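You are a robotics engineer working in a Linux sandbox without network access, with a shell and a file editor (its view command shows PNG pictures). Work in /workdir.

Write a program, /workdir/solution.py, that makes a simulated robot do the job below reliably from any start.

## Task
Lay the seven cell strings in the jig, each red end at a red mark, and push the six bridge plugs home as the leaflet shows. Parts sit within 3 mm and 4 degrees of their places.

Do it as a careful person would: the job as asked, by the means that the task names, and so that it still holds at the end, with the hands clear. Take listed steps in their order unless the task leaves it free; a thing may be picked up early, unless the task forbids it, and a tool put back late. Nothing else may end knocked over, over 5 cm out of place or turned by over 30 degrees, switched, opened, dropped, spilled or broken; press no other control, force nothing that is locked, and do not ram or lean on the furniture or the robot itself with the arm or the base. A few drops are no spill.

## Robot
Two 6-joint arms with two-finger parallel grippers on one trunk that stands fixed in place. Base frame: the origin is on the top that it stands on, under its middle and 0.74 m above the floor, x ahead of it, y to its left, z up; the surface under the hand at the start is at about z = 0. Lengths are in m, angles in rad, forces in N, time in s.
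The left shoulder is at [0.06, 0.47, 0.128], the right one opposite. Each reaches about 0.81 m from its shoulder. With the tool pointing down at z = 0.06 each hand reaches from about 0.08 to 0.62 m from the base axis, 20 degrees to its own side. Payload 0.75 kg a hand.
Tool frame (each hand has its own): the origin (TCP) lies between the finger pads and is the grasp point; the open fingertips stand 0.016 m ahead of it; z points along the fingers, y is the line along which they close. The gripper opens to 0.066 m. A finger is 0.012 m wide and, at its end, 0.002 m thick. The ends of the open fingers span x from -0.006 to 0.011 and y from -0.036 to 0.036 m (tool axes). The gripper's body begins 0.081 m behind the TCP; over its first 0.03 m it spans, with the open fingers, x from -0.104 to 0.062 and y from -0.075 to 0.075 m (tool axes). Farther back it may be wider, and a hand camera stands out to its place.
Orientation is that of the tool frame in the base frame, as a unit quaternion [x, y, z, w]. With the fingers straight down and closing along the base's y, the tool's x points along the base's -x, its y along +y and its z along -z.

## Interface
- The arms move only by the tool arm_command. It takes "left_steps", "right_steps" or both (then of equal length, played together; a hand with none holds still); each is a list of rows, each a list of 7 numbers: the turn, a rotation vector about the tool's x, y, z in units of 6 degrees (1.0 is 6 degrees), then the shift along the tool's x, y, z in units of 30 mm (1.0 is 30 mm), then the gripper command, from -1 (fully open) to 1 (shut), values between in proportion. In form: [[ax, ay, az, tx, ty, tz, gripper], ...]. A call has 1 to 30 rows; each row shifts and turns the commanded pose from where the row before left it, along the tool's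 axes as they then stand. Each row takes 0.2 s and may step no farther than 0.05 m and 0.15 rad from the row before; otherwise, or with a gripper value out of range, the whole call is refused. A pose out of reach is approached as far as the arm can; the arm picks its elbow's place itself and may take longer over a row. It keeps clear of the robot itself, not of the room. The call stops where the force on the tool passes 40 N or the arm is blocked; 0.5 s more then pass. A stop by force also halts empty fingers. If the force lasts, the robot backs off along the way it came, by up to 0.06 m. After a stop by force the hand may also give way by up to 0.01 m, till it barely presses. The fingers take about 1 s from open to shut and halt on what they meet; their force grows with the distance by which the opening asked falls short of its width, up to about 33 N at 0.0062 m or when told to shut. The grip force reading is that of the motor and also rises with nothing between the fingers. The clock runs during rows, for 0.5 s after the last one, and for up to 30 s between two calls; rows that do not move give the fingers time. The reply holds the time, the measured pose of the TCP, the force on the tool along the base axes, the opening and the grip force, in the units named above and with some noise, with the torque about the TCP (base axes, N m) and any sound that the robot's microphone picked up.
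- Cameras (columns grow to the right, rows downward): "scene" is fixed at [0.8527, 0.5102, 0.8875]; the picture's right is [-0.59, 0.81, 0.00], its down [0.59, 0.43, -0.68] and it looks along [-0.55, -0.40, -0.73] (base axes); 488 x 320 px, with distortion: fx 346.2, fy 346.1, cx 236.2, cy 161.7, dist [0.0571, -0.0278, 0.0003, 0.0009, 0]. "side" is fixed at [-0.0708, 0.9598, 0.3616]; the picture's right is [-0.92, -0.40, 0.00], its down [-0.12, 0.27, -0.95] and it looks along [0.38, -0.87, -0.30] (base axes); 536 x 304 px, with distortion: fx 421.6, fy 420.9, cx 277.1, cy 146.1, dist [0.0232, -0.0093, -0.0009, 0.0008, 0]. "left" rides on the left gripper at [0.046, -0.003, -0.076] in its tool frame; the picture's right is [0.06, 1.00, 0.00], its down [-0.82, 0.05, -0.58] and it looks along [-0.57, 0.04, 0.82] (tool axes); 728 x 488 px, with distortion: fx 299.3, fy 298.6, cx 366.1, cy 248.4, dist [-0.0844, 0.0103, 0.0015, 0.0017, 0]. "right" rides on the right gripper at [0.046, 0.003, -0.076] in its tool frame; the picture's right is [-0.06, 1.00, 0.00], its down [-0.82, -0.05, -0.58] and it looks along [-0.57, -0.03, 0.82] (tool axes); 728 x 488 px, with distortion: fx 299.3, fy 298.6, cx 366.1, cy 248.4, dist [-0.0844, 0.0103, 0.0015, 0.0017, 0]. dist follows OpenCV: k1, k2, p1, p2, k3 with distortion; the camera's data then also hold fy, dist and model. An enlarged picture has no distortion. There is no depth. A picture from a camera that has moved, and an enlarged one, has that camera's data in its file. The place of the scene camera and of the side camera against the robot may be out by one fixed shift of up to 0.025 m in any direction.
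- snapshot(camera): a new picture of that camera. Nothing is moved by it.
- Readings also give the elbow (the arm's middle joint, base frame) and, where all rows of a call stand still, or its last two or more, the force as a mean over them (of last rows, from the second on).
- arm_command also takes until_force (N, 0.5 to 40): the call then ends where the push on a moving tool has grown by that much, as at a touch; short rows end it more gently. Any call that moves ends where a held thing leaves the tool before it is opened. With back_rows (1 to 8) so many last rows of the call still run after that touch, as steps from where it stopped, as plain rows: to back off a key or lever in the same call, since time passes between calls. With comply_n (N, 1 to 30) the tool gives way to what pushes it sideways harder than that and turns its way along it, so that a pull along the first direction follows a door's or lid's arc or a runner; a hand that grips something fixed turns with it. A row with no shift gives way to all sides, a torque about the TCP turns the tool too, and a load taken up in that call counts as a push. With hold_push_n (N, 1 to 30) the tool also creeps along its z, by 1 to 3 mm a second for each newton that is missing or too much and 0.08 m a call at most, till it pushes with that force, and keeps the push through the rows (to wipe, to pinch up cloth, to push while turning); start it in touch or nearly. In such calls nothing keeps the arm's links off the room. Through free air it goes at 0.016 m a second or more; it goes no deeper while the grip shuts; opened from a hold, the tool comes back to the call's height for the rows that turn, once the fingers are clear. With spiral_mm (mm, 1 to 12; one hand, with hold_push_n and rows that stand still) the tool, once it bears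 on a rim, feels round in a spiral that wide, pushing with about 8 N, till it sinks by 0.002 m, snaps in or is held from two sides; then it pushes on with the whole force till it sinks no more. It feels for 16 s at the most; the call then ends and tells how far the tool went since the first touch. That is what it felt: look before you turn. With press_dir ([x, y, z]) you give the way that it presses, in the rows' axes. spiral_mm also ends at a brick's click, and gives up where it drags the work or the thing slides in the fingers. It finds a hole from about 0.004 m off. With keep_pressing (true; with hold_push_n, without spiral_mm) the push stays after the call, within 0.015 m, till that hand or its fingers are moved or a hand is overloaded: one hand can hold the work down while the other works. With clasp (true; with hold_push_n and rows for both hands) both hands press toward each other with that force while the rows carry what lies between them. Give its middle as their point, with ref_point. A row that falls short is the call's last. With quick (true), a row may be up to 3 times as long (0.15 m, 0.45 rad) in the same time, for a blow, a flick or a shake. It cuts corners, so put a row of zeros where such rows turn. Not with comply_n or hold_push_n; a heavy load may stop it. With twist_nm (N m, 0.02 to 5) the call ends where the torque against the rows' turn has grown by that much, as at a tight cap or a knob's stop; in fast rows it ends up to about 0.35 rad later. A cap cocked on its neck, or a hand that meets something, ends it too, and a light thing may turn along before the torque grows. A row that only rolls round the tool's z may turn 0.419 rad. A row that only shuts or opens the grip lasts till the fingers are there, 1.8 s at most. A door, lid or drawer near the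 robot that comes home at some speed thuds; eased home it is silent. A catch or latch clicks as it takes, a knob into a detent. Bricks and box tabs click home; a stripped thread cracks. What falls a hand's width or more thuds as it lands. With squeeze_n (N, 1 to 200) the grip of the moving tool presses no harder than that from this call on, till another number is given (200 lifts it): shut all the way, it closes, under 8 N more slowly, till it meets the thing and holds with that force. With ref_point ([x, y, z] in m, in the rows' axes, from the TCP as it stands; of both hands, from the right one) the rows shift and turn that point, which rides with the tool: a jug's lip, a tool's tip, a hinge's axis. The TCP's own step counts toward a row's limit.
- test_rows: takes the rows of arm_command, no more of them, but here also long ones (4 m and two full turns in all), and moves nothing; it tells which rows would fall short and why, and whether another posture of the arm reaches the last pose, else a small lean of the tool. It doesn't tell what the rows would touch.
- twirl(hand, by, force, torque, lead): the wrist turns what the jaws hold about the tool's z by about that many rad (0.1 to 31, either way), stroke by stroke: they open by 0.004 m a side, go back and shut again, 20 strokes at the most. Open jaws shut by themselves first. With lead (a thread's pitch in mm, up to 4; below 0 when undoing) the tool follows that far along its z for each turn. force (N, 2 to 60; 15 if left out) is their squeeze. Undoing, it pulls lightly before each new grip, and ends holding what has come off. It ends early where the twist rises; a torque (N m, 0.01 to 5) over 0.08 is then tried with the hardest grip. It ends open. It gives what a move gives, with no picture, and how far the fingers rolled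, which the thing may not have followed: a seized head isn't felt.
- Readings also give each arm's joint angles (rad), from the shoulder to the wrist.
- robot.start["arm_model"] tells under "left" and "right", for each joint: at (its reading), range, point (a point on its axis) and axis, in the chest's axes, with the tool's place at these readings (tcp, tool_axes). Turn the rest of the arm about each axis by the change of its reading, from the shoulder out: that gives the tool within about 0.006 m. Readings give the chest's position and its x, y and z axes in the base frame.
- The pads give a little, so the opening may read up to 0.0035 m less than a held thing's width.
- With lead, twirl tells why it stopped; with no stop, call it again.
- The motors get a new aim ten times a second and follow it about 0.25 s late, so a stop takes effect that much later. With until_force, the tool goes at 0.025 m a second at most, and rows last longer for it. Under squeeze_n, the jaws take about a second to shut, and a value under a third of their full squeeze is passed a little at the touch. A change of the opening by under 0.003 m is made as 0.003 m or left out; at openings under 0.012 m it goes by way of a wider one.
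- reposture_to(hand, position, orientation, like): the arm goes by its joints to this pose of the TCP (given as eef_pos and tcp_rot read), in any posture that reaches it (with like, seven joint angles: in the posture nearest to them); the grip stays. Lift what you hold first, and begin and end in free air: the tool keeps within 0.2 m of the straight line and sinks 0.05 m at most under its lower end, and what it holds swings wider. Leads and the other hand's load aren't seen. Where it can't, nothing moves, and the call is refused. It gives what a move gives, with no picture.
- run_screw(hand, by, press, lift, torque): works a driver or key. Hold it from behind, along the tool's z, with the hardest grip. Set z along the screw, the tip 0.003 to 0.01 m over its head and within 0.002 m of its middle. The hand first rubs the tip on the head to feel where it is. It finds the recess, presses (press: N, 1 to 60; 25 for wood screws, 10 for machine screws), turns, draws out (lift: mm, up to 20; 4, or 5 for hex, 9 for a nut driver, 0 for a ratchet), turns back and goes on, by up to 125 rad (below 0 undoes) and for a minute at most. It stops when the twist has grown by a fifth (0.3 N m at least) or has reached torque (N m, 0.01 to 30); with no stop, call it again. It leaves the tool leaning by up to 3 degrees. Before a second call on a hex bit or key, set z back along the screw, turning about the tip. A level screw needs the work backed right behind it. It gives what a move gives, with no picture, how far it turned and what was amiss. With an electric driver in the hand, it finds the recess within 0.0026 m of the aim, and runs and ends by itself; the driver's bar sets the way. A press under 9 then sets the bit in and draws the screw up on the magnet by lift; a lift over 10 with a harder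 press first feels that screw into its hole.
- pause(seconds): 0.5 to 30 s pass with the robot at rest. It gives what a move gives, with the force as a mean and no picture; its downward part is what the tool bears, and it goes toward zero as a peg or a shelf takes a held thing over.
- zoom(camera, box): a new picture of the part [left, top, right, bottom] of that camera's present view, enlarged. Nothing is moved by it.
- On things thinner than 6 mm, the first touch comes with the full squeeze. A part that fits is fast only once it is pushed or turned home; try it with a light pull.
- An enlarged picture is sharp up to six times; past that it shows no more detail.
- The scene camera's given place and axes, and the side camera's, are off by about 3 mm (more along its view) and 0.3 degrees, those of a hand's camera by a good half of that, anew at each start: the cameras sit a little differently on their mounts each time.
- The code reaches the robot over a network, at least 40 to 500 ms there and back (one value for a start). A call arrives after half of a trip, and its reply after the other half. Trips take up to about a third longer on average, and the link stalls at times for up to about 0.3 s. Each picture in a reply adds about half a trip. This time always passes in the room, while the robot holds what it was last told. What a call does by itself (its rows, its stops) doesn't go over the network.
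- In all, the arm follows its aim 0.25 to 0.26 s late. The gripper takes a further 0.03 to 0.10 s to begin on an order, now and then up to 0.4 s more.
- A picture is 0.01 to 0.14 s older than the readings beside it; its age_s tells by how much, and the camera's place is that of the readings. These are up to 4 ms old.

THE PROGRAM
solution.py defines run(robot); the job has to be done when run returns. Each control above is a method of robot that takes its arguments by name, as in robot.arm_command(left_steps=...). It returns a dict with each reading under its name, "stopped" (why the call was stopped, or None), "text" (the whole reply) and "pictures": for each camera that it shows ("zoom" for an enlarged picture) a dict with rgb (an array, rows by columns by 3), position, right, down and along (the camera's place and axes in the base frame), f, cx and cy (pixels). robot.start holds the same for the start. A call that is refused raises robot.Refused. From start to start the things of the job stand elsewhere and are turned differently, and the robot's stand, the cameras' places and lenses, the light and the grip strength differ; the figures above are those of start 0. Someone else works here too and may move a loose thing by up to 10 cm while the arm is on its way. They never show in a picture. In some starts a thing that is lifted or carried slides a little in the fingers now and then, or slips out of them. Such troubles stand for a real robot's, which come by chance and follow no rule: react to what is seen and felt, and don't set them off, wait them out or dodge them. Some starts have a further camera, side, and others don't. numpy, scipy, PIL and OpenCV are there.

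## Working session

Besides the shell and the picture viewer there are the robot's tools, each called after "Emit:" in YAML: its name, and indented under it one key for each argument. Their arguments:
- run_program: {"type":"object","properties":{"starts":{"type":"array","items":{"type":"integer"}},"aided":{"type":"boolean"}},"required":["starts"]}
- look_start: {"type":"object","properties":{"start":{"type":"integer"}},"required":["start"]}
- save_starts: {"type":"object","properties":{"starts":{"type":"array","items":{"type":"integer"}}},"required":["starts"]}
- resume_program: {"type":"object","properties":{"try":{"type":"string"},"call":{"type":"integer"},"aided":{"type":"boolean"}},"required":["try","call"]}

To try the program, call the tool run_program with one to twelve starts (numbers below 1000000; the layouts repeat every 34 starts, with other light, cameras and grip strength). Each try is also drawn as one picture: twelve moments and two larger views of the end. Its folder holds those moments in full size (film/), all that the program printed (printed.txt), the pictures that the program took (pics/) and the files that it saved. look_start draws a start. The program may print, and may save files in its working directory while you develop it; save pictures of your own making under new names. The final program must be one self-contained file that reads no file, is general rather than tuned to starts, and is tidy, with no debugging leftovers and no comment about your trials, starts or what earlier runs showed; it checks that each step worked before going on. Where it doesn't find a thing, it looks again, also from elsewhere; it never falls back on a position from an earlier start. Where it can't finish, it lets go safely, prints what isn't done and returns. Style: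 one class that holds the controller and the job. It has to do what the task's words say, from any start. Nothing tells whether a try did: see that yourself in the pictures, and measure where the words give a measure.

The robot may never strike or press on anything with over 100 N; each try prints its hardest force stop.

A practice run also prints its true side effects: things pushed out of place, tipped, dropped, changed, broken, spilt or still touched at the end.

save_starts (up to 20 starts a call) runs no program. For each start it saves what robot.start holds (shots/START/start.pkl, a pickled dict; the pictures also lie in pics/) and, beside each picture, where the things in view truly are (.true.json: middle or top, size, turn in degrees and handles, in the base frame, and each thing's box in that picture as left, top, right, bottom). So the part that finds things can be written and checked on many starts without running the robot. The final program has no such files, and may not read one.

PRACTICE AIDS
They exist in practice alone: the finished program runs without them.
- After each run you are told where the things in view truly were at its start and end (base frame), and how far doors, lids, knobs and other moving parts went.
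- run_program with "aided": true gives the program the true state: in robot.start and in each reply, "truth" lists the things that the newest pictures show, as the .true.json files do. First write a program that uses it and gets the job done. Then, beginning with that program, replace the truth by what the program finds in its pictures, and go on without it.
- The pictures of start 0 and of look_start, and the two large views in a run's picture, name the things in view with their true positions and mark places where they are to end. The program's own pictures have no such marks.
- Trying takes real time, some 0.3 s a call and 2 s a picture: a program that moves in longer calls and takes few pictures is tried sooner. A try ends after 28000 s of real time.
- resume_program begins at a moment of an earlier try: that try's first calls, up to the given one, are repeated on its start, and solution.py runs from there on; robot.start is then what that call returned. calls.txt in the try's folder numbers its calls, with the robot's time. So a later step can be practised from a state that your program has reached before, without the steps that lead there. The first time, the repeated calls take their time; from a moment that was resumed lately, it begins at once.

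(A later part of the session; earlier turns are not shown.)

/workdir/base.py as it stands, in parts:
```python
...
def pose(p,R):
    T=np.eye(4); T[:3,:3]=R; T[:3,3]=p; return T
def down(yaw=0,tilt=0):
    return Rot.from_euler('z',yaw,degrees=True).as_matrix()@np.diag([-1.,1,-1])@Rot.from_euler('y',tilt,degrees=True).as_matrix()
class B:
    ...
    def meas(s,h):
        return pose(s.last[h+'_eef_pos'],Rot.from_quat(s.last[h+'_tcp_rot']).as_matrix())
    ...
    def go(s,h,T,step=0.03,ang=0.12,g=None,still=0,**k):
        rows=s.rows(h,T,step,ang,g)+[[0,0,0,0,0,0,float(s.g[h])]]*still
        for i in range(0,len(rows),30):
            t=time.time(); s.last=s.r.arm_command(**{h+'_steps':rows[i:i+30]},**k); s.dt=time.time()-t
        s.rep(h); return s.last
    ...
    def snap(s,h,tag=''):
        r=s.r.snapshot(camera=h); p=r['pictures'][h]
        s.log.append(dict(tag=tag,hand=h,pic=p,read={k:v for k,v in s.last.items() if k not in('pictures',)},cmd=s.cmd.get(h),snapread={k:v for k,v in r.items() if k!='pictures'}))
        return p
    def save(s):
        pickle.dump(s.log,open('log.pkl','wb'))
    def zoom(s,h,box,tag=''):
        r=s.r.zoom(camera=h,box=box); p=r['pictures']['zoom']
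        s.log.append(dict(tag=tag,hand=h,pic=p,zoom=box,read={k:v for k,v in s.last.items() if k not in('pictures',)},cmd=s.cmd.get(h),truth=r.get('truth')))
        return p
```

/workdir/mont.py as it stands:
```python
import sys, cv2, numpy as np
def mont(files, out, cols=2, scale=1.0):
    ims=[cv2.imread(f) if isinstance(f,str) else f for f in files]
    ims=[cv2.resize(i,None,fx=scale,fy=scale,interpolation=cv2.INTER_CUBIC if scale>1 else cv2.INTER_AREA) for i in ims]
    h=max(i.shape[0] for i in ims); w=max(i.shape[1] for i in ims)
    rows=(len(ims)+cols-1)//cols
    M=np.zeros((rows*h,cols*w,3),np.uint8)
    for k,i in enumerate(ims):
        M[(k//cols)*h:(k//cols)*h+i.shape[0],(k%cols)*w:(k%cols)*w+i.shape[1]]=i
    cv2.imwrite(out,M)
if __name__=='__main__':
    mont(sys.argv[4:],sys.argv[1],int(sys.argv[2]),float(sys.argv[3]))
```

View /workdir/v/a.png

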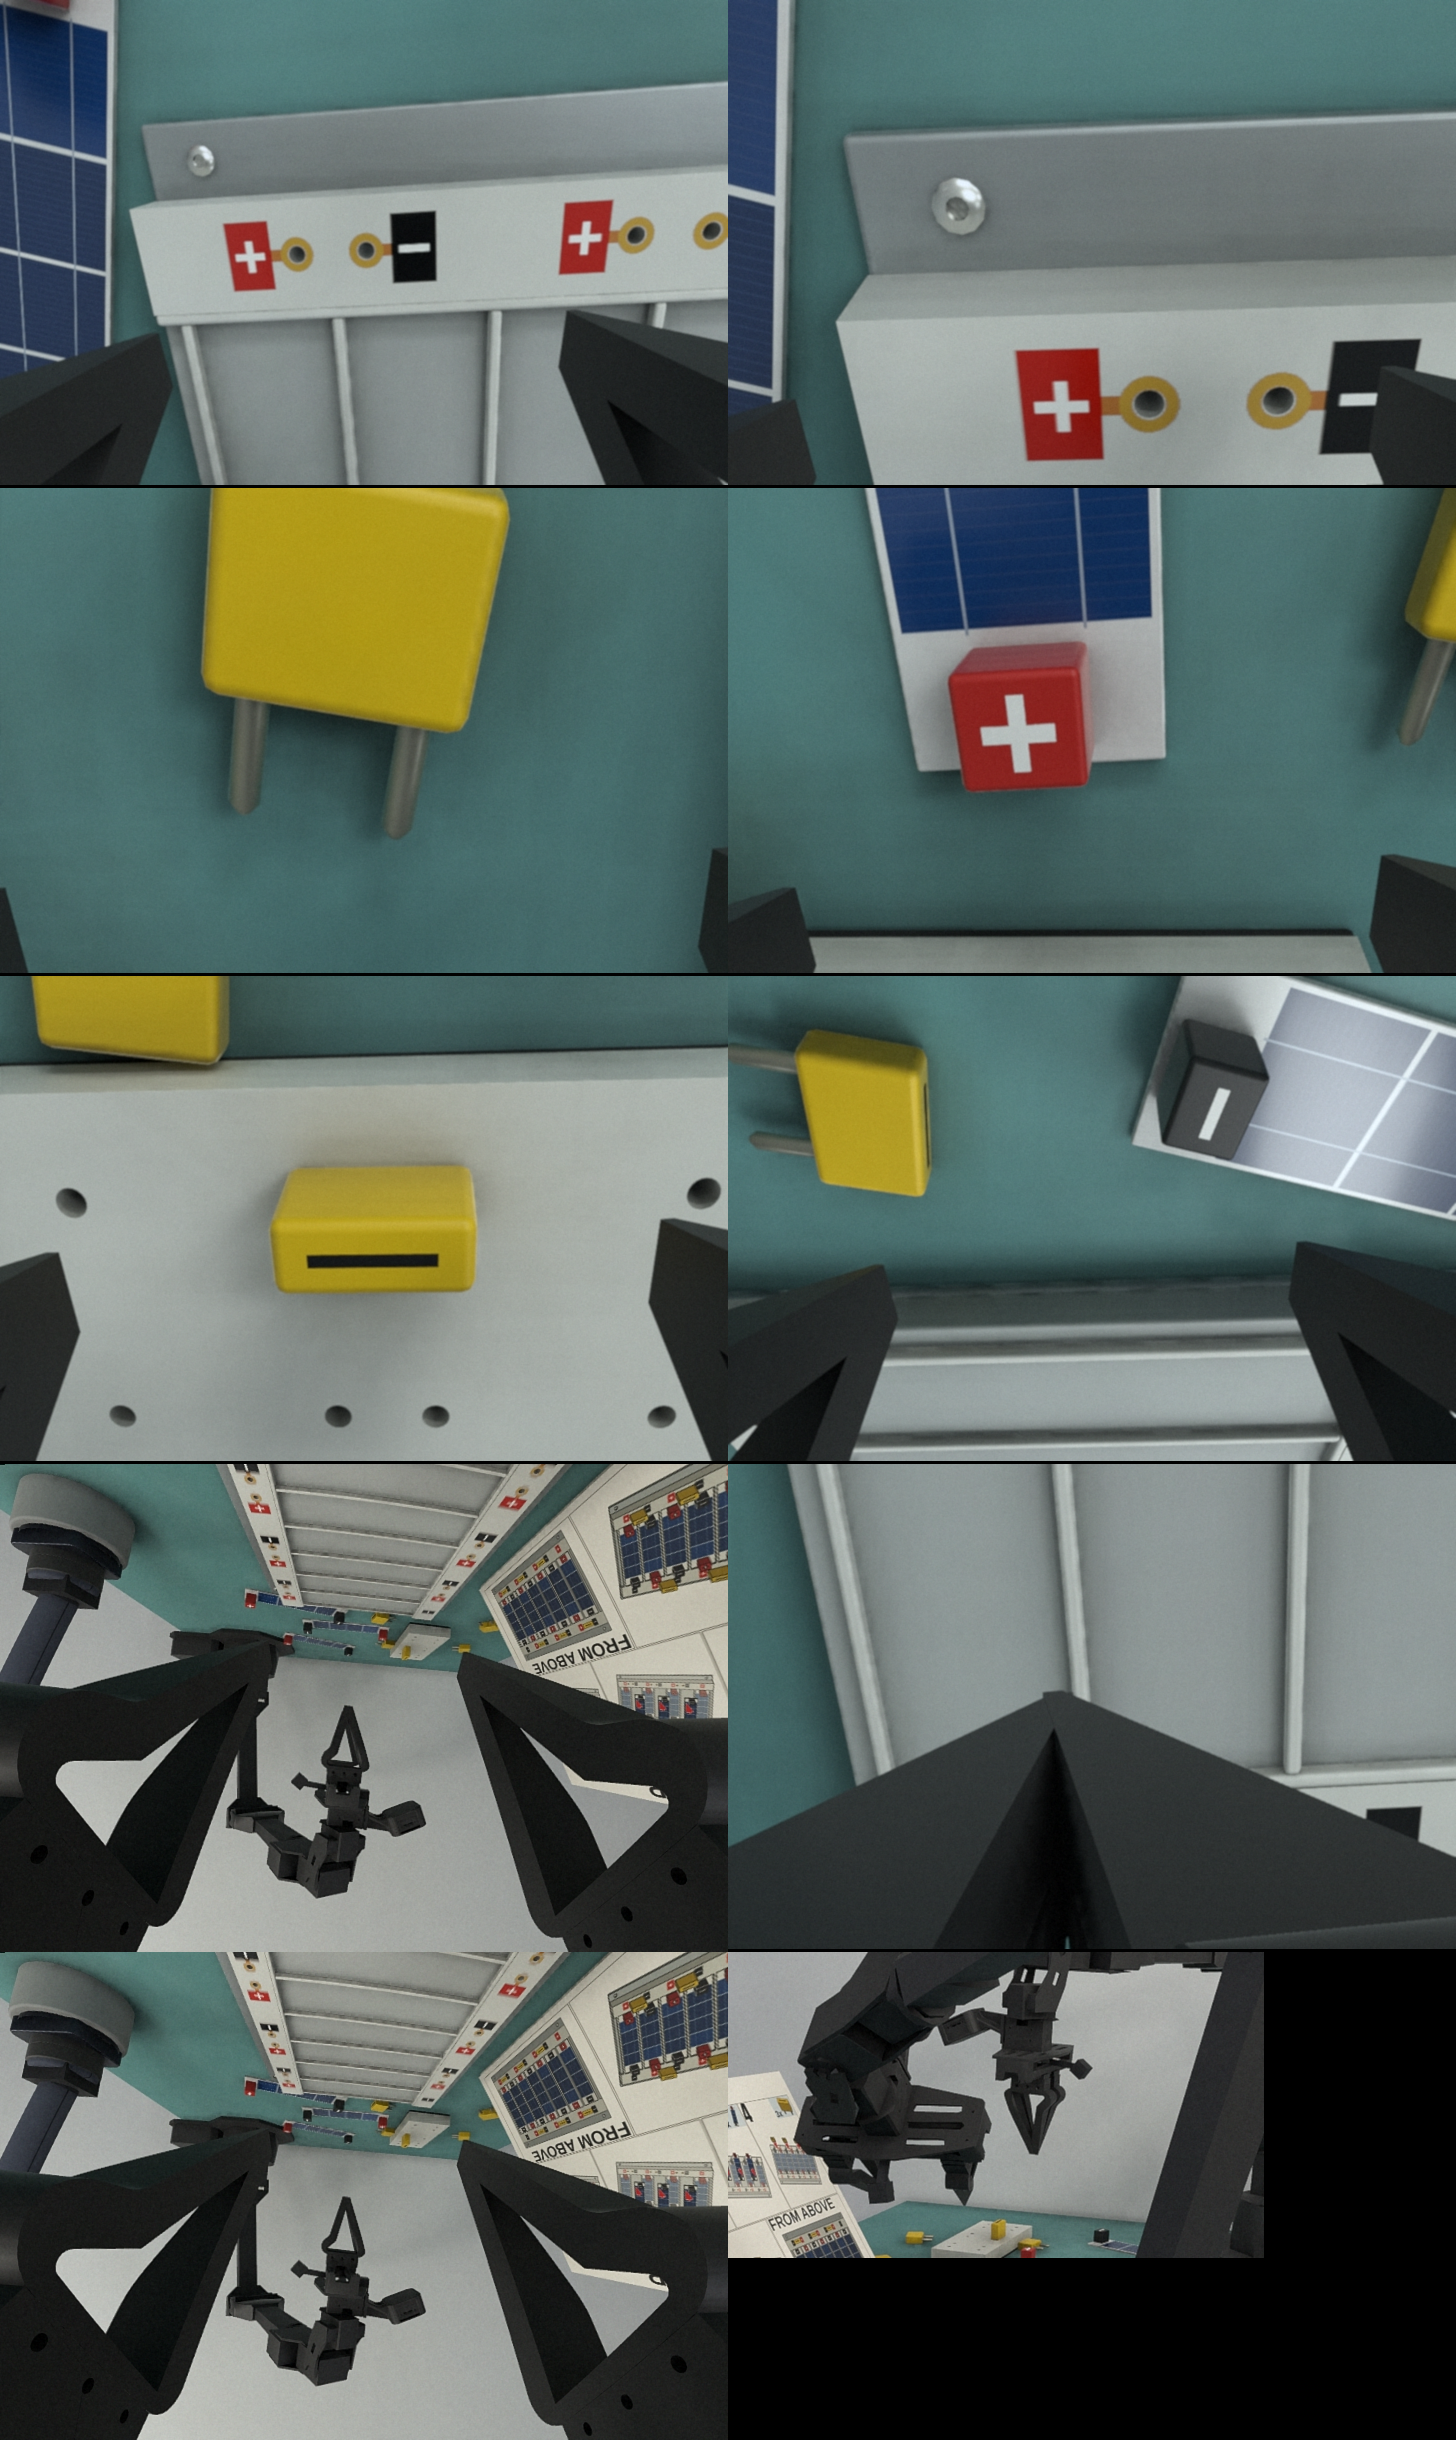

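```bash
cd /workdir; cat > m1.py <<'E'
import numpy as np, cv2, pickle
from scipy.spatial.transform import Rotation as Rot
from scipy.optimize import least_squares
from scipy import ndimage as ndi
np.set_printoptions(precision=4, suppress=True, linewidth=170)
def campose(p):
    R=np.stack([p['right'],p['down'],p['along']],1); u,_,v=np.linalg.svd(R); T=np.eye(4); T[:3,:3]=u@v; T[:3,3]=p['position']; return T
def proj(p,Pc):
    x=Pc[...,0]/Pc[...,2]; y=Pc[...,1]/Pc[...,2]
    if 'dist' in p:
        k1,k2,p1,p2,k3=p['dist']; r=x*x+y*y; g=1+r*(k1+r*(k2+r*k3))
        x,y=x*g+2*p1*x*y+p2*(r+2*x*x), y*g+p1*(r+2*y*y)+2*p2*x*y
    return np.stack([p['f']*x+p['cx'],p.get('fy',p['f'])*y+p['cy']],-1)
def tf(T,P): return P@T[:3,:3].T+T[:3,3]
def rays(p,uv):
    K=np.array([[p['f'],0,p['cx']],[0,p.get('fy',p['f']),p['cy']],[0,0,1]])
    n=cv2.undistortPointsIter(np.asarray(uv,float).reshape(-1,1,2),K,np.array(p.get('dist',np.zeros(5))),None,None,(3,30,1e-9)).reshape(-1,2)
    return np.c_[n,np.ones(len(n))]
def onplane(p,T,uv,z):
    d=rays(p,uv)@T[:3,:3].T; return T[:3,3]+d*((z-T[2,3])/d[:,2:3])
def reds(p):
    im=p['rgb'].astype(np.float32); r,g,b=cv2.split(im)
    m=((r-np.maximum(g,b))/(r+g+b+30)>0.10)&(g<b*1.35+8)
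    m=ndi.binary_fill_holes(cv2.morphologyEx(m.astype(np.uint8),cv2.MORPH_CLOSE,np.ones((3,3))))
    n,l,st,c=cv2.connectedComponentsWithStats(m.astype(np.uint8))
    return c[1:][st[1:,4]>25], st[1:][st[1:,4]>25]
if __name__=='__main__':
    L=pickle.load(open('runs/004_start0/log.pkl','rb'))
    for i in (1,2,9):
        p=L[i]['pic']; c,st=reds(p); P=onplane(p,campose(p),c,0.02)
        print(i); print(np.c_[c,st[:,4],P])
E
python3 m1.py
```

```text
1
[[627.3268  61.0535 355.       0.1879   0.146    0.02  ]
 [504.4386  63.0364 440.       0.1896   0.0512   0.02  ]
 [378.1955  70.4068 440.       0.1913  -0.0418   0.02  ]
 [  3.2174  74.8261 138.       0.1599  -0.3537   0.02  ]
 [258.9786  82.3458 373.       0.1929  -0.133    0.02  ]
 [723.1731 154.0769 156.       0.2608   0.2705   0.02  ]
 [644.5429 217.6571 105.       0.3266   0.2217   0.02  ]
 [428.3069 275.8119 101.       0.3925   0.0062   0.02  ]
 [348.6768 278.0303  99.       0.3919  -0.0816   0.02  ]
 [484.7586 466.3103  29.       0.9908   0.1812   0.02  ]
 [503.1379 470.1034  29.       1.0239   0.2325   0.02  ]
 [521.75   473.5357  28.       1.0575   0.2874   0.02  ]]
2
[[ 71.9487  24.7826 897.       0.1366  -0.177    0.02  ]
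 [504.4571  67.3319 455.       0.1933   0.1473   0.02  ]
 [377.3203  78.2143 434.       0.1975   0.0517   0.02  ]
 [259.3462  93.0714 364.       0.2015  -0.0412   0.02  ]
 [157.9522 109.8087 230.       0.2054  -0.1312   0.02  ]
 [651.4795 155.5731 684.       0.264    0.2963   0.02  ]
 [433.32   280.95   100.       0.4041   0.1075   0.02  ]
 [353.5495 284.3077  91.       0.4052   0.017    0.02  ]
 [278.5063 287.2658  79.       0.4065  -0.0713   0.02  ]
 [456.1282 379.2051  39.       0.6103   0.159    0.02  ]
 [482.4878 384.2683  41.       0.6283   0.2032   0.02  ]
 [509.2051 389.1538  39.       0.6473   0.2506   0.02  ]
 [493.129  470.7097  31.       1.0442   0.3084   0.02  ]
 [410.3333 473.5667  30.       1.0461   0.1037   0.02  ]
 [512.0645 474.3548  31.       1.0804   0.365    0.02  ]
 [429.     478.      30.       1.0838   0.1527   0.02  ]
 [531.0938 477.9688  32.       1.12     0.4263   0.02  ]
 [447.7407 482.1481  27.       1.1228   0.2052   0.02  ]
 [549.9688 481.5938  32.       1.1638   0.4924   0.02  ]]
9
[[494.4167  71.4356 792.       0.4097  -0.0834   0.02  ]
 [323.6446  86.9566 830.       0.4071   0.0066   0.02  ]
 [160.73   111.0357 700.       0.4043   0.1006   0.02  ]
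 [ 34.6725 219.6094 919.       0.3451   0.2335   0.02  ]
 [509.2647 338.0882  34.       0.1878  -0.137    0.02  ]
 [413.2129 345.9871 155.       0.1851  -0.0461   0.02  ]
 [313.0526 354.5395  76.       0.1789   0.0504   0.02  ]]
```

```bash
cd /workdir; cat > m2.py <<'E'
from m1 import *
def se3(x):
    T=np.eye(4); T[:3,:3]=Rot.from_rotvec(x[:3]).as_matrix(); T[:3,3]=x[3:6]; return T
def rect(c,a,b,w,n=3):
    "edges of a rectangle; rows: point(3), outward normal(3), colour weights(3) (value rises outward)"
    out=[];c,a,b=map(np.array,(c,a,b))
    for u,v in((a,b),(-a,b),(b,a),(-b,a)):
        for t in np.linspace(-.6,.6,n): out.append(np.r_[c+u+t*v,u/np.linalg.norm(u),w])
    return out
def circ(c,r,w,n=10):
    return [np.r_[np.array(c)+r*np.array([np.cos(t),np.sin(t),0]),np.cos(t),np.sin(t),0,w] for t in np.arange(n)*2*np.pi/n]
def jig(par):
    P,D,s,ma,mb,rr=par; out=[]
    for e in(-1,1):
        for i in range(7): out+=rect([e*D,(i-3)*P,0],[ma,0,0],[0,mb,0],[0,.5,.5],4)
        for j in range(3):
            y=(2*j-3+(1.5 if e>0 else .5))*P
            for k in(-1,1): out+=circ([e*D,y+k*s,0],rr,[0,0,1])
    return np.array(out)
def measure(p,T,M,rad,mask=None):
    im=p['rgb'].astype(np.float32); H,W=im.shape[:2]
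    Pc=tf(T,M[:,:3]); uv=proj(p,Pc)
    tg=np.cross(M[:,3:6],[0,0,1]); t=proj(p,tf(T,M[:,:3]+1e-4*tg))-uv; t/=np.linalg.norm(t,axis=1)[:,None]
    n=np.c_[t[:,1],-t[:,0]]; o=proj(p,tf(T,M[:,:3]+1e-4*M[:,3:6]))-uv; n*=np.sign((n*o).sum(1))[:,None]
    s=np.arange(-rad-1.5,rad+1.6,.5)
    pts=uv[:,None,None]+s[None,:,None,None]*n[:,None,None]+np.array([-1,0,1])[None,None,:,None]*t[:,None,None]
    v=cv2.remap(im,pts[...,0].reshape(len(M),-1).astype(np.float32),pts[...,1].reshape(len(M),-1).astype(np.float32),cv2.INTER_LINEAR).reshape(len(M),len(s),3,3).mean(2)
    f=(v*M[:,None,6:9]).sum(2); g=ndi.gaussian_filter1d(f,1.6,axis=1,order=1)*2
    k=np.argmax(g[:,3:-3],1)+3; i=np.arange(len(M)); a,b,c=g[i,k-1],g[i,k],g[i,k+1]
    d=s[k]+.5*np.clip(.5*(a-c)/np.minimum(a-2*b+c,-1e-6),-1,1)
    ok=(b>6)&(b>=a)&(b>=c)&(Pc[:,2]>0)&(uv[:,0]>5)&(uv[:,0]<W-5)&(uv[:,1]>5)&(uv[:,1]<H-5)&(f[:,-1]>60)&(np.hypot(Pc[:,0],Pc[:,1])<1.7*Pc[:,2])
    return ok,uv+d[:,None]*n,n
def fit(p,T,M,rads=(5,3,2,1.5)):
    for rad in rads:
        ok,uv,n=measure(p,T,M,rad)
        f=lambda x:((proj(p,tf(T@se3(x),M[ok,:3]))-uv[ok])*n[ok]).sum(1)
        r=least_squares(f,np.zeros(6),loss='cauchy',f_scale=rad/5,x_scale=[.01,.01,.01,.001,.001,.001]); T=T@se3(r.x)
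    return T,ok,uv,n,r.fun
def init(p,par,J):
    P,D=par[:2]
    R=np.array([[-D,(i-3)*P,0] for i in(0,2,4,6)]+[[D,(i-3)*P,0] for i in(1,3,5)])
    c,st=reds(p); Tc=campose(p); W=onplane(p,Tc,c,0.02); RW=tf(J,R)
    d=np.linalg.norm(W[:,None,:2]-RW[None,:,:2],axis=2); j=d.argmin(0); ok=d.min(0)<0.03
    T0=np.linalg.inv(Tc)@J
    f=lambda x:np.r_[(proj(p,tf(se3(x)@T0,R[ok]))-c[j[ok]]).ravel(),x[:3]/.05,x[3:]/.01]
    r=least_squares(f,np.zeros(6),loss='soft_l1')
    return se3(r.x)@T0
if __name__=='__main__':
    L=pickle.load(open('runs/004_start0/log.pkl','rb'))
    par=np.array([.046,.106,.0095,.009,.006,.0045]); J=se3(np.array([0,0,0,.298,.005,.02]))
    Ts={}
    for i in (1,2,3,4,5,7,9,10,11): Ts[i]=init(L[i]['pic'],par,J)
    for it in range(4):
        obs={}
        for i in Ts:
            Ts[i],ok,uv,n,res=fit(L[i]['pic'],Ts[i],jig(par),(5,3,2) if it<2 else (2,)); obs[i]=ok,uv,n
            if it==3: print(i,ok.sum(),np.median(abs(res)))
        ks=list(Ts)
        def f(x):
            M=jig(np.r_[par[0],x[:5]]); return np.concatenate([((proj(L[i]['pic'],tf(Ts[i]@se3(x[5+6*k:11+6*k]),M[obs[i][0],:3]))-obs[i][1][obs[i][0]])*obs[i][2][obs[i][0]]).sum(1) for k,i in enumerate(ks)])
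        r=least_squares(f,np.r_[par[1:],np.zeros(6*len(ks))],loss='cauchy',f_scale=.4,x_scale=1e-3,max_nfev=30); par[1:]=r.x[:5]
        for k,i in enumerate(ks): Ts[i]=Ts[i]@se3(r.x[5+6*k:11+6*k])
        print(par*1e3,np.median(abs(r.fun)))
    pickle.dump((par,Ts),open('jigfit.pkl','wb'))
    for i in Ts:
        Jw=campose(L[i]['pic'])@Ts[i]; print(i,L[i]['tag'],Jw[:3,3],np.degrees(Rot.from_matrix(Jw[:3,:3]).as_rotvec()), 'cam dz',np.linalg.inv(Ts[i])[:3,3]-L[i]['pic']['position'])
E
python3 m2.py
```

```text
[ 46.     106.2881   9.7244   9.0294   5.8583   4.5499] 0.19159969224986984
[ 46.     106.3114   9.7402   9.0293   5.8584   4.5543] 0.19120379705177068
[ 46.     106.3178   9.74     9.0295   5.8588   4.5539] 0.18939334269780989
1 295 0.19432612329353632
2 333 0.23212271686769534
3 318 0.18220998367342844
4 250 0.2044715208605769
5 291 0.1643546028811695
7 213 0.24215326103236434
9 315 0.17432956588920973
10 239 0.1739624673874972
11 315 0.15593283432902735
[ 46.     106.3174   9.7401   9.0294   5.8586   4.5542] 0.19030974046821833
1 ([0.22, -0.05, 0.2], 0, 0) [0.2967 0.0061 0.015 ] [1.5505 3.6918 1.1421] cam dz [-0.3139  0.0033 -0.0221]
2 ([0.22, 0.05, 0.2], 0, 0) [0.3053 0.0107 0.019 ] [2.1867 3.1237 2.7253] cam dz [-0.3168  0.0053 -0.0282]
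3 ([0.22, 0.0, 0.1], 0, 0) [0.3053 0.0006 0.0157] [1.3296 3.6161 0.3352] cam dz [-0.3146  0.0036 -0.0245]
4 ([0.22, -0.1, 0.1], 0, 0) [0.3049 0.0029 0.0186] [ 1.5594  3.3279 -0.2687] cam dz [-0.3133  0.0006 -0.0238]
5 ([0.22, 0.1, 0.1], 0, 0) [0.311  0.0044 0.0152] [1.246  3.5437 2.2032] cam dz [-0.3171  0.0043 -0.0257]
7 ([0.3, 0.0, 0.2], 90, 0) [0.2987 0.0067 0.019 ] [1.7057 3.5308 1.9498] cam dz [-0.3168  0.0014 -0.018 ]
9 ([0.38, 0.0, 0.12], 180, 0) [0.3006 0.0037 0.0245] [2.1769 2.8051 1.5228] cam dz [-0.3096 -0.0003 -0.0181]
10 ([0.38, -0.1, 0.12], 180, 0) [0.2996 0.0082 0.029 ] [2.5653 2.517  0.4676] cam dz [-0.3079 -0.0017 -0.0181]
11 ([0.38, 0.1, 0.12], 180, 0) [0.3034 0.0036 0.0247] [2.0145 2.6756 2.3246] cam dz [-0.3117 -0.0023 -0.019 ]
```

```bash
cd /workdir; cat > m3.py <<'E'
from m2 import *
S=pickle.load(open('shots/0/start.pkl','rb'))
JI=[0,1,3,4,5,6]
class Kin:
    def __init__(s,S,h):
        m=S['arm_model'][h]; C=np.eye(4); C[:3,:3]=np.array(S['chest axes']).T; C[:3,3]=S['chest position']
        s.q0=np.array(m['at'])[JI]; s.pt=tf(C,np.array(m['point'])[JI]); a=np.array(m['axis'])[JI]@C[:3,:3].T; s.ax=a/np.linalg.norm(a,axis=1)[:,None]
        T=np.eye(4); u,_,v=np.linalg.svd(np.array(m['tool_axes']).T); T[:3,:3]=u@v; T[:3,3]=m['tcp']; s.T0=C@T
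    def fk(s,q,full=False):
        T=np.eye(4); P=[];A=[]
        for j in range(6):
            P.append(tf(T,s.pt[j])); A.append(T[:3,:3]@s.ax[j])
            E=np.eye(4); E[:3,:3]=cv2.Rodrigues(s.ax[j]*(q[j]-s.q0[j]))[0]; E[:3,3]=s.pt[j]-E[:3,:3]@s.pt[j]; T=T@E
        return (T@s.T0,np.array(P),np.array(A)) if full else T@s.T0
def log6(T): return np.r_[Rot.from_matrix(T[:3,:3]).as_rotvec(),T[:3,3]]
inv=np.linalg.inv
if __name__=='__main__':
    K=Kin(S,'right')
    L=pickle.load(open('runs/004_start0/log.pkl','rb')); par,Ts=pickle.load(open('jigfit.pkl','rb'))
    for i in Ts:
        r=L[i]['read']; q=np.array(r['right_joint angles'])[JI]; M=np.eye(4); M[:3,:3]=Rot.from_quat(r['right_tcp_rot']).as_matrix(); M[:3,3]=r['right_eef_pos']
        print(q,np.round(log6(inv(M)@K.fk(q))*1e3,1), np.round(log6(inv(M)@campose(L[i]['pic']))*1e3,1))
    for mode in (0,1):
        def f(x):
            J=se3(np.r_[0,0,x[6:10]]); out=[]
            for i in Ts:
                q=np.array(L[i]['read']['right_joint angles'])[JI]
                Tc=K.fk(q+x[:6])@inv(K.fk(q))@campose(L[i]['pic'])@se3(x[11:17]); Tm=Ts[i].copy(); Tm[:3,3]*=(45/46,1)[mode]
                e=log6(inv(Tc)@J@inv(Tm)); out+=[np.degrees(e[:3])*3,e[3:]*1e3]
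            return np.r_[np.concatenate(out),x[:6]/.05,x[11:14]/.003,x[14:17]/.0015]
        r=least_squares(f,np.r_[np.zeros(7),.3,0,.02,1,np.zeros(6)]); print(r.cost,np.degrees(r.x[:6]),r.x[6:]); print(np.round(r.fun[:54].reshape(-1,6)/[3,3,3,1,1,1],2))
E
python3 m3.py
```

```text
[ 1.206  0.33   1.236 -0.005  1.592  1.203] [-1.   0.4  0.2  0.5 -0.1 -0.2] [-470.4 -499.4 1574.    46.8    3.2  -77.2]
[ 1.267  0.871  0.283 -0.007  2.     1.262] [-0.4  0.9  2.9 -0.4 -0.2 -0.3] [-466.8 -501.2 1575.    46.8    3.3  -77.2]
[ 1.248  0.545  1.239 -0.009  1.379  1.253] [ 0.9 -0.5  0.3  0.2 -0.   0. ] [-469.2 -500.3 1574.1   46.9    3.2  -77.2]
[ 1.164  0.229  1.719 -0.007  1.204  1.171] [-2.   1.3  1.6 -0.1  0.1 -0.5] [-468.9 -499.1 1574.4   46.7    3.3  -77.3]
[ 1.288  1.058  0.267 -0.009  1.833  1.285] [ 0.  -0.6  0.4 -0.1  0.1  0.3] [-474.5 -497.  1575.2   46.6    3.6  -78.7]
[ 1.091  0.609  0.761 -0.005  1.775 -0.478] [-0.  -1.3  1.1  0.   0.3 -0.3] [-467.7 -498.9 1573.6   46.     3.2  -77.3]
[ 0.963  0.815  0.665 -0.003  1.67  -2.175] [-0.5 -1.1 -1.   0.1  0.   0.2] [-470.1 -495.4 1574.2   46.2    1.9  -77. ]
[ 0.834  0.478  1.269 -0.002  1.408 -2.302] [ 0.9  1.8  0.4  0.4  0.6 -0.3] [-468.  -495.7 1573.7   46.     2.5  -77.3]
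[ 0.974  1.025  0.244 -0.002  1.874 -2.173] [-0.1  2.   2.3  0.2  0.3 -0.5] [-468.3 -495.  1577.2   46.     2.1  -77.3]
21.580441803007577 [-0.      0.8662 -1.0951 -3.8388  0.5491  2.2366] [-0.019   0.3207 -0.0037  0.0236 -0.0479 -0.0015 -0.0017 -0.0013  0.001  -0.     -0.    ]
[[-0.05  0.15  0.05  0.15 -0.24  0.01]
 [ 0.19 -0.65 -0.5   0.46 -2.77  3.53]
 [ 0.03  0.17  0.09 -0.08  0.69 -0.13]
 [-0.    0.16  0.09 -0.75 -0.29  0.11]
 [ 0.1   0.03  0.14 -0.6   0.63 -0.07]
 [-0.15 -0.13 -0.06  1.42  0.89 -0.18]
 [-0.17 -0.04 -0.02 -0.6   0.05 -1.74]
 [-0.1   0.   -0.04 -0.06  0.51 -0.65]
 [-0.17 -0.07 -0.03  0.5   0.53 -0.9 ]]
24.29586147870836 [-0.      0.8686 -0.2348 -3.8256 -0.2783  2.6043] [ -0.0243   0.321   -0.0034   0.015  -12.5786  -0.0015  -0.0017  -0.0013   0.0017  -0.002   -0.0015]
[[-0.06  0.16  0.06 -0.88  0.41 -1.37]
 [ 0.21 -0.64 -0.49 -0.23 -2.52  2.36]
 [ 0.01  0.17  0.09  1.09  0.14  0.5 ]
 [-0.04  0.17  0.08 -1.22 -0.93  0.9 ]
 [ 0.11  0.04  0.15  0.38  0.01  0.34]
 [-0.16 -0.13 -0.06  1.02  2.36 -0.89]
 [-0.16 -0.04 -0.03 -0.94 -0.33 -1.52]
 [-0.08  0.   -0.05  0.91 -0.42 -0.58]
 [-0.17 -0.08 -0.04  0.62  0.37 -0.38]]
```

```bash
cd /workdir; cat > truth.py <<'E'
import json,numpy as np
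def things(s):
    th={}
    for c in ['scene','left','right','side']:
        try: d=json.load(open(f'/workdir/shots/{s}/pics/000_{c}.true.json'))
        except: continue
        for t in d['things']: th[(t['name'],tuple(t['centre']))]=t
    return list(th.values())
E
python3 - <<'E'
import sys; sys.path.insert(0,'/workdir')
from truth import *
import cv2,pickle
ims=[]
sc=420
for s in range(34):
    im=np.full((330,560,3),255,np.uint8)
    px=lambda p:(int(280-p[1]*sc),int(310-p[0]*sc))
    for sy in(1,-1):
        cv2.circle(im,px((0.06,0.47*sy)),int(.585*sc),(200,200,200),1); cv2.circle(im,px((0.06,0.47*sy)),int(.1*sc),(0,0,0),1)
    for t in things(s):
        c=np.array(t['centre'][:2]); a=np.radians(t['yaw']); u=np.array([np.cos(a),np.sin(a)]); v=np.array([-u[1],u[0]]); w,l=t['size'][:2]
        if t['name']=='bridge plug' and t['tilt']>45: l=.039
        col={'short cell string':(200,80,0),'bridge plug':(0,170,220),'leaflet':(0,0,0),'bridge plug holder':(120,120,120)}[t['name']]
        P=np.array([px(c+i*u*w/2+j*v*l/2) for i,j in((1,1),(1,-1),(-1,-1),(-1,1))]); cv2.polylines(im,[P],True,col,2)
        if t['name']=='short cell string': cv2.circle(im,px(c+v*.075),4,(0,0,255),-1)
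        if t['name']=='bridge plug' and t['tilt']>45: cv2.line(im,px(c),px(c+v*.03),(0,0,0),1)
    cv2.putText(im,str(s),(5,20),0,.7,(0,0,0),2); cv2.rectangle(im,(0,0),(559,329),(0,0,0))
    ims.append(im)
from mont import mont
mont(ims,'/workdir/v/a.png',5,0.7)
S=[t for s in range(34) for t in things(s)]
for n in('short cell string','bridge plug'):
    C=np.array([t['centre'] for t in S if t['name']==n]); d=np.hypot(C[:,0]-.06,abs(C[:,1])-.47)
    print(n,C.min(0),C.max(0),np.round(np.percentile(d,[0,5,25,50,75,90,95,100]),3))
print(set((t['name'],tuple(t['size']),t['tilt']) for t in S))
print([sum(1 for t in things(s) if t['name']=='short cell string' and t['centre'][1]>0) for s in range(34)])
for s in range(0,34,3):
    d=pickle.load(open(f'/workdir/shots/{s}/start.pkl','rb')); print(s,d['chest position'],d['chest axes'][0],d['left_eef_pos'],d['right_eef_pos'],d['pictures']['left']['f'],d['pictures']['left']['rgb'].shape,d['pictures']['right']['f'],d['pictures']['right']['dist'],list(d['pictures']))
E
```

```text
short cell string [ 0.145 -0.562  0.011] [0.494 0.498 0.011] [0.147 0.198 0.259 0.305 0.342 0.388 0.411 0.453]
bridge plug [ 0.347 -0.557  0.006] [ 0.703 -0.106  0.027] [0.289 0.348 0.417 0.474 0.568 0.604 0.636 0.683]
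{('short cell string', (0.04, 0.17, 0.021), 0), ('bridge plug', (0.03, 0.012, 0.039), 90), ('bridge plug', (0.03, 0.012, 0.039), 97), ('bridge plug', (0.03, 0.012, 0.039), 7), ('bridge plug holder', (0.18, 0.08, 0.022), 0), ('bridge plug', (0.03, 0.012, 0.039), 0), ('leaflet', (0.42, 0.193, 0.265), 0)}
[4, 4, 4, 4, 4, 4, 4, 4, 4, 4, 4, 4, 4, 4, 4, 4, 4, 4, 4, 4, 4, 4, 4, 4, 4, 4, 4, 4, 4, 4, 4, 4, 4, 4]
0 [-0.0001, 0.0, 0.1282] [1.0, -0.0002, 0.0] [0.3387, 0.0991, 0.236] [0.3155, -0.1588, 0.2598] 299.3 (488, 728, 3) 299.3 [-0.0844  0.0103  0.0015  0.0017  0.    ] ['scene', 'right', 'left', 'side']
3 [0.0, -0.0002, 0.1282] [1.0, -0.0002, 0.0] [0.3328, 0.1162, 0.2137] [0.2841, -0.2111, 0.3075] 299.3 (488, 728, 3) 299.3 [-0.0844  0.0103  0.0015  0.0017  0.    ] ['scene', 'right', 'left', 'side']
6 [0.0002, 0.0, 0.128] [1.0, -0.0002, 0.0] [0.2876, -0.0037, 0.212] [0.3093, -0.2818, 0.2997] 299.3 (488, 728, 3) 299.3 [-0.0844  0.0103  0.0015  0.0017  0.    ] ['scene', 'right', 'left', 'side']
9 [-0.0002, 0.0002, 0.128] [1.0, 0.0, 0.0] [0.3514, 0.0274, 0.2119] [0.3048, -0.2877, 0.3425] 299.3 (488, 728, 3) 299.3 [-0.0844  0.0103  0.0015  0.0017  0.    ] ['scene', 'right', 'left', 'side']
12 [-0.0, -0.0, 0.128] [1.0, -0.0002, 0.0] [0.351, 0.0307, 0.2118] [0.352, -0.3496, 0.303] 299.3 (488, 728, 3) 299.3 [-0.0844  0.0103  0.0015  0.0017  0.    ] ['scene', 'right', 'left', 'side']
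15 [-0.0001, -0.0001, 0.128] [1.0, -0.0002, 0.0] [0.2872, -0.0095, 0.2118] [0.2822, -0.2143, 0.3257] 299.3 (488, 728, 3) 299.3 [-0.0844  0.0103  0.0015  0.0017  0.    ] ['scene', 'right', 'left', 'side']
18 [0.0001, -0.0001, 0.128] [1.0, -0.0002, 0.0] [0.3486, 0.0543, 0.2342] [0.3391, -0.2443, 0.2733] 299.3 (488, 728, 3) 299.3 [-0.0844  0.0103  0.0015  0.0017  0.    ] ['scene', 'right', 'left', 'side']
21 [0.0, -0.0, 0.128] [1.0, -0.0002, 0.0] [0.2864, 0.0185, 0.2123] [0.3076, -0.2843, 0.3178] 299.3 (488, 728, 3) 299.3 [-0.0844  0.0103  0.0015  0.0017  0.    ] ['scene', 'right', 'left', 'side']
24 [0.0, -0.0001, 0.128] [1.0, -0.0002, 0.0] [0.3483, 0.0537, 0.212] [0.396, -0.2504, 0.2138] 299.3 (488, 728, 3) 299.3 [-0.0844  0.0103  0.0015  0.0017  0.    ] ['scene', 'right', 'left', 'side']
27 [-0.0001, -0.0001, 0.128] [1.0, -0.0002, 0.0] [0.2876, -0.0091, 0.2143] [0.4146, -0.3762, 0.2637] 299.3 (488, 728, 3) 299.3 [-0.0844  0.0103  0.0015  0.0017  0.    ] ['scene', 'right', 'left', 'side']
30 [-0.0002, -0.0001, 0.128] [1.0, 0.0, 0.0] [0.3409, 0.0901, 0.2129] [0.3452, -0.2348, 0.215] 299.3 (488, 728, 3) 299.3 [-0.0844  0.0103  0.0015  0.0017  0.    ] ['scene', 'right', 'left', 'side']
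33 [-0.0001, -0.0001, 0.1279] [1.0, -0.0002, 0.0] [0.2876, 0.0078, 0.2121] [0.3376, -0.246, 0.2731] 299.3 (488, 728, 3) 299.3 [-0.0844  0.0103  0.0015  0.0017  0.    ] ['scene', 'right', 'left', 'side']
```

View /workdir/v/a.png

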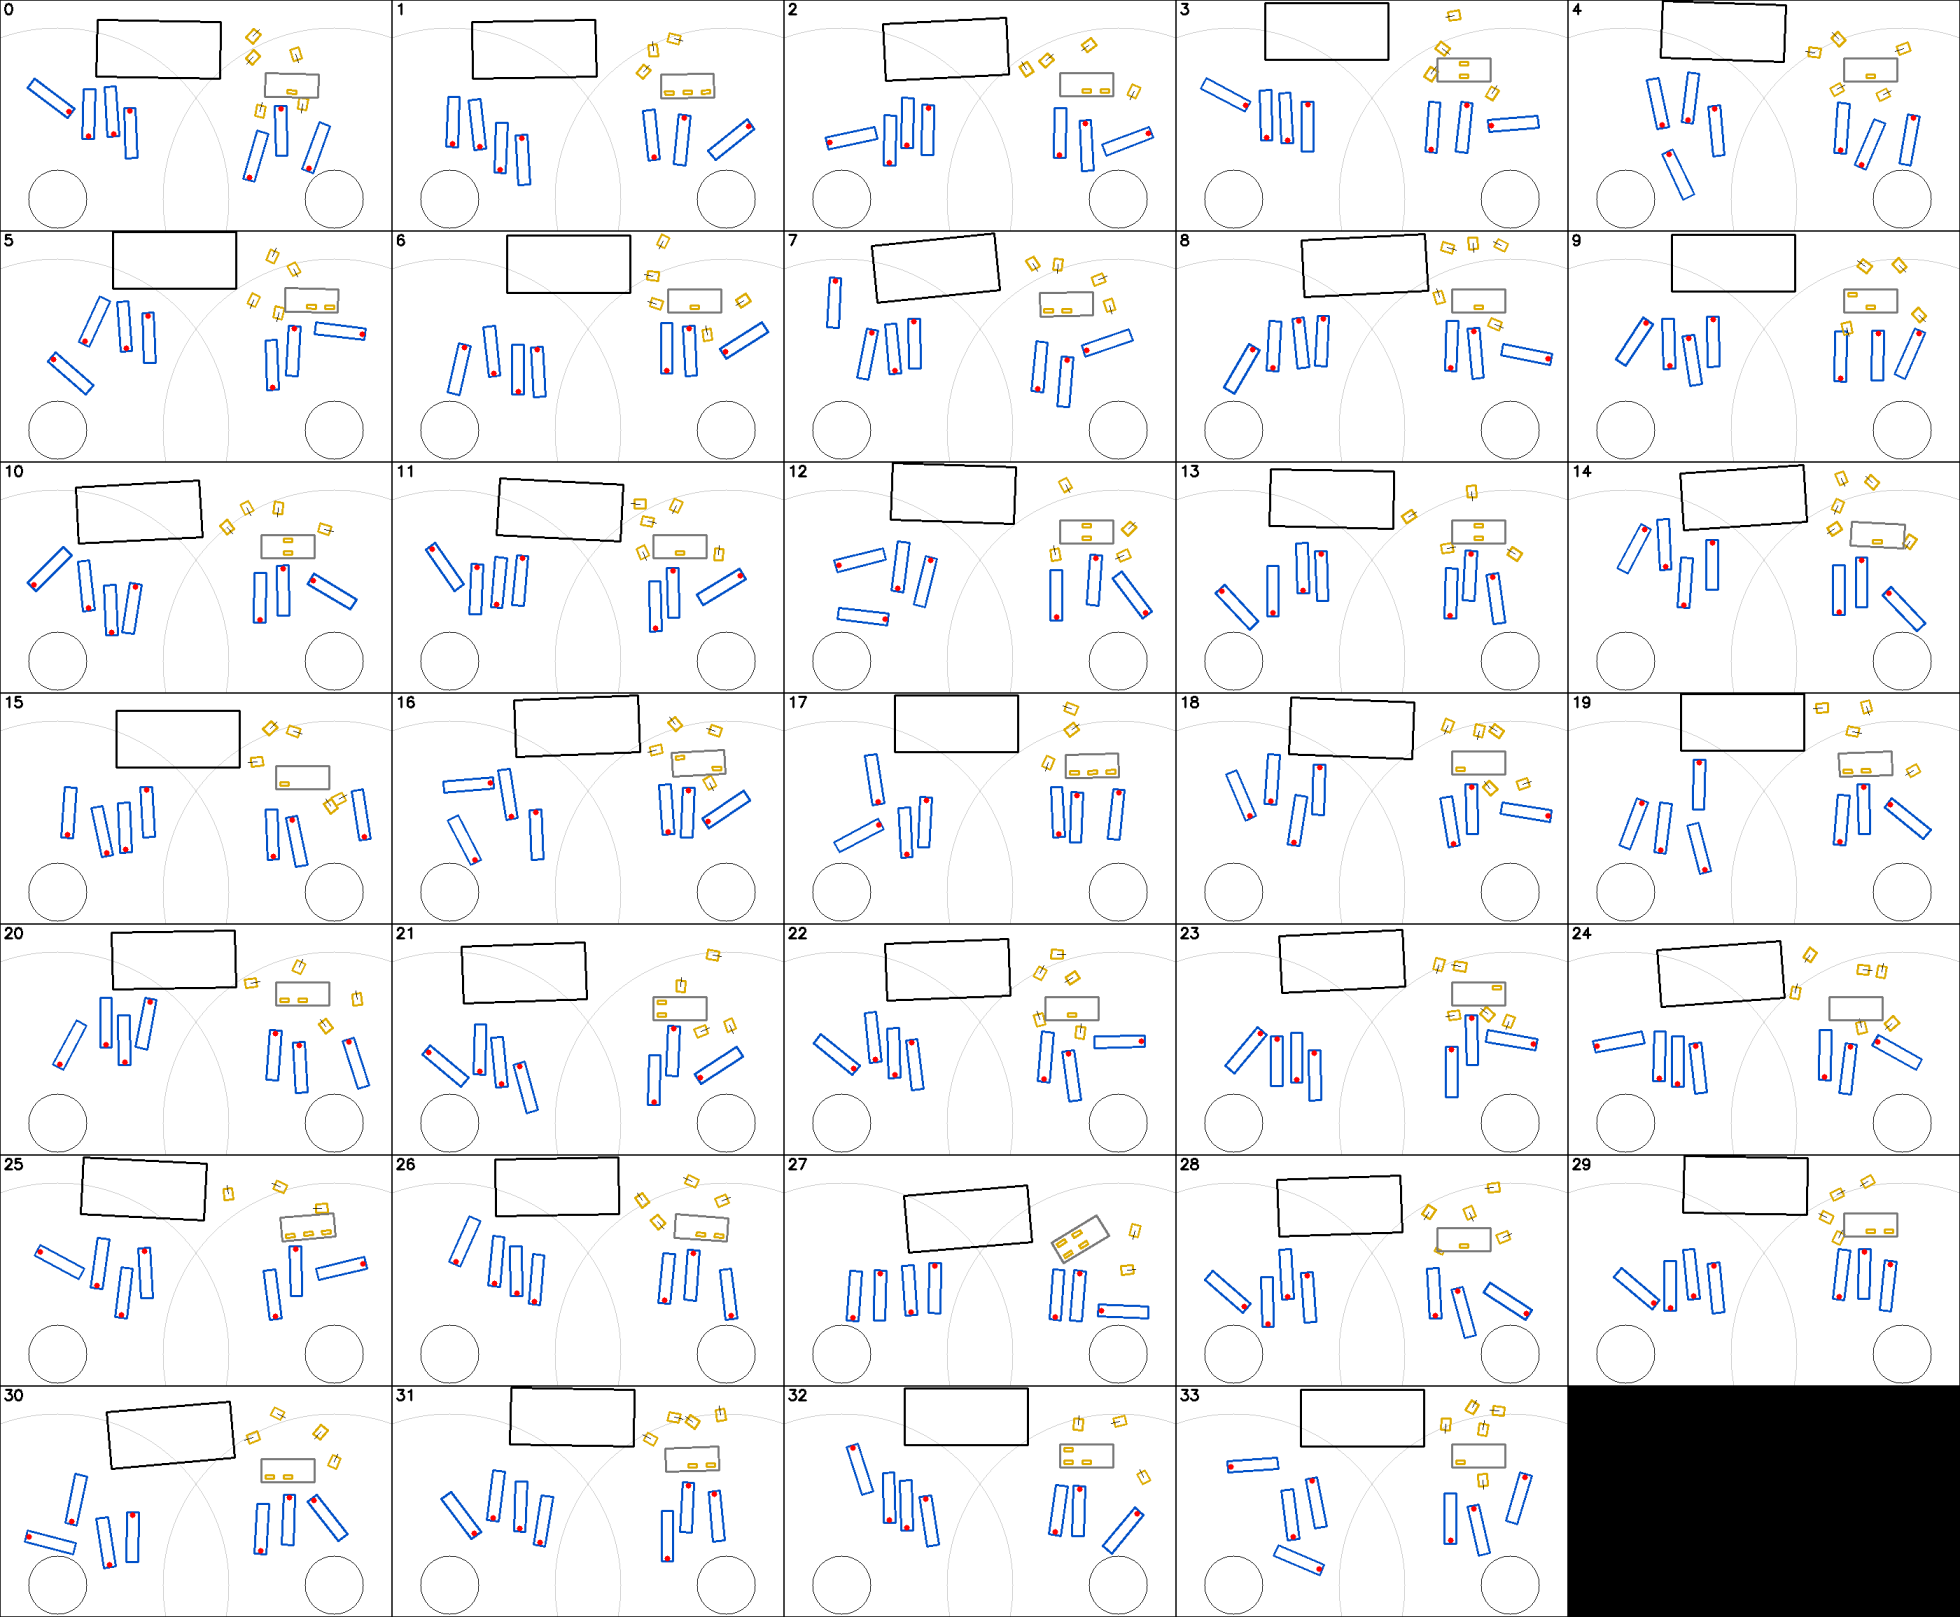

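```bash
cd /workdir; cat > kin.py <<'E'
JI=[0,1,3,4,5,6]
inv=np.linalg.inv
def tf(T,P): return P@T[:3,:3].T+T[:3,3]
class Kin:
    def __init__(s,S,h):
        m=S['arm_model'][h]; C=np.eye(4); C[:3,:3]=np.array(S['chest axes']).T; C[:3,3]=S['chest position']
        s.q0=np.array(m['at'])[JI]; s.pt=tf(C,np.array(m['point'])[JI]); a=np.array(m['axis'])[JI]@C[:3,:3].T; s.ax=a/np.linalg.norm(a,axis=1)[:,None]
        T=np.eye(4); u,_,v=np.linalg.svd(np.array(m['tool_axes']).T); T[:3,:3]=u@v; T[:3,3]=m['tcp']; s.T0=C@T
    def fk(s,q,full=False):
        T=np.eye(4); P=[];A=[]
        for j in range(6):
            P.append(tf(T,s.pt[j])); A.append(T[:3,:3]@s.ax[j])
            E=np.eye(4); E[:3,:3]=cv2.Rodrigues(s.ax[j]*(q[j]-s.q0[j]))[0]; E[:3,3]=s.pt[j]-E[:3,:3]@s.pt[j]; T=T@E
        return (T@s.T0,np.array(P),np.array(A)) if full else T@s.T0
    def jac(s,q):
        T,P,A=s.fk(q,True); return T,np.c_[np.cross(A,T[:3,3]-P),A].T
    def ik(s,G,q):
        q=q.copy()
        for i in range(40):
            T,J=s.jac(q); e=np.r_[G[:3,3]-T[:3,3],cv2.Rodrigues(G[:3,:3]@T[:3,:3].T)[0].ravel()]
            if abs(e).max()<1e-6: break
            d=np.linalg.solve(J.T@J+1e-5*np.eye(6),J.T@e); q+=d/max(1,abs(d).max()/.3)
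        return q
E
cat base.py kin.py > solution.py; cat >> solution.py <<'E'
def run(robot):
    b=B(robot); h='right'; K=Kin(robot.start,h); rng=np.random.default_rng(0)
    b.go('left',pose([0.25,0.33,0.25],down(0)))
    b.rep=lambda *a:None
    D=[]
    Q=lambda:np.array(b.last[h+'_joint angles'])[JI]
    for T in (pose([0.28,-0.1,0.12],down(0)),pose([0.42,-0.05,0.1],down(0,-50)),pose([0.3,-0.35,0.12],down(150,0))):
        b.go(h,T,still=2); qc=K.ik(T,Q()); q0=qc.copy()
        for i in range(40):
            qc=q0+(qc-q0)*0.6+rng.normal(size=6)*[.012,.012,.016,.03,.03,.03]
            b.go(h,K.fk(qc),step=.05,ang=.15,still=1 if i%2 else 0)
            r=b.last; D.append(dict(qc=qc,q=Q(),T=b.meas(h),F=np.r_[r[h+'_force'],r[h+'_ft_torque']],t=r['time']))
            if i%4==0:
                b.last=robot.pause(seconds=1); r=b.last; D[-1].update(q2=Q(),T2=b.meas(h),F2=np.r_[r[h+'_force'],r[h+'_ft_torque']])
                if T[0,3]!=.3: b.snap(h); b.log[-1]['k']=len(D)-1
    print(robot.test_rows(right_steps=[[0,0,0,-10,0,0,-1],[0,0,0,-10,0,0,-1]]))
    pickle.dump(D,open('D.pkl','wb'))
    b.go(h,pose([0.3,-0.1,0.2],down(0)))
    b.go('left',pose([0.3,0.06,0.12],down(-90,-65)),still=2); b.snap('left'); b.zoom('left',[230,130,500,310])
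    b.go(h,pose([0.3,-0.1,0.2],down(90))); b.snap('left'); b.zoom('left',[230,130,500,310])
    for g in (-1,-.5,0,.3,.6,1):
        b.go(h,b.cmd[h],g=g,still=6); b.snap(h,'g%s'%g); print(g,b.last[h+'_grip_width'],b.last[h+'_grip_force'])
    b.save()
E
```

```text
(no output)
```

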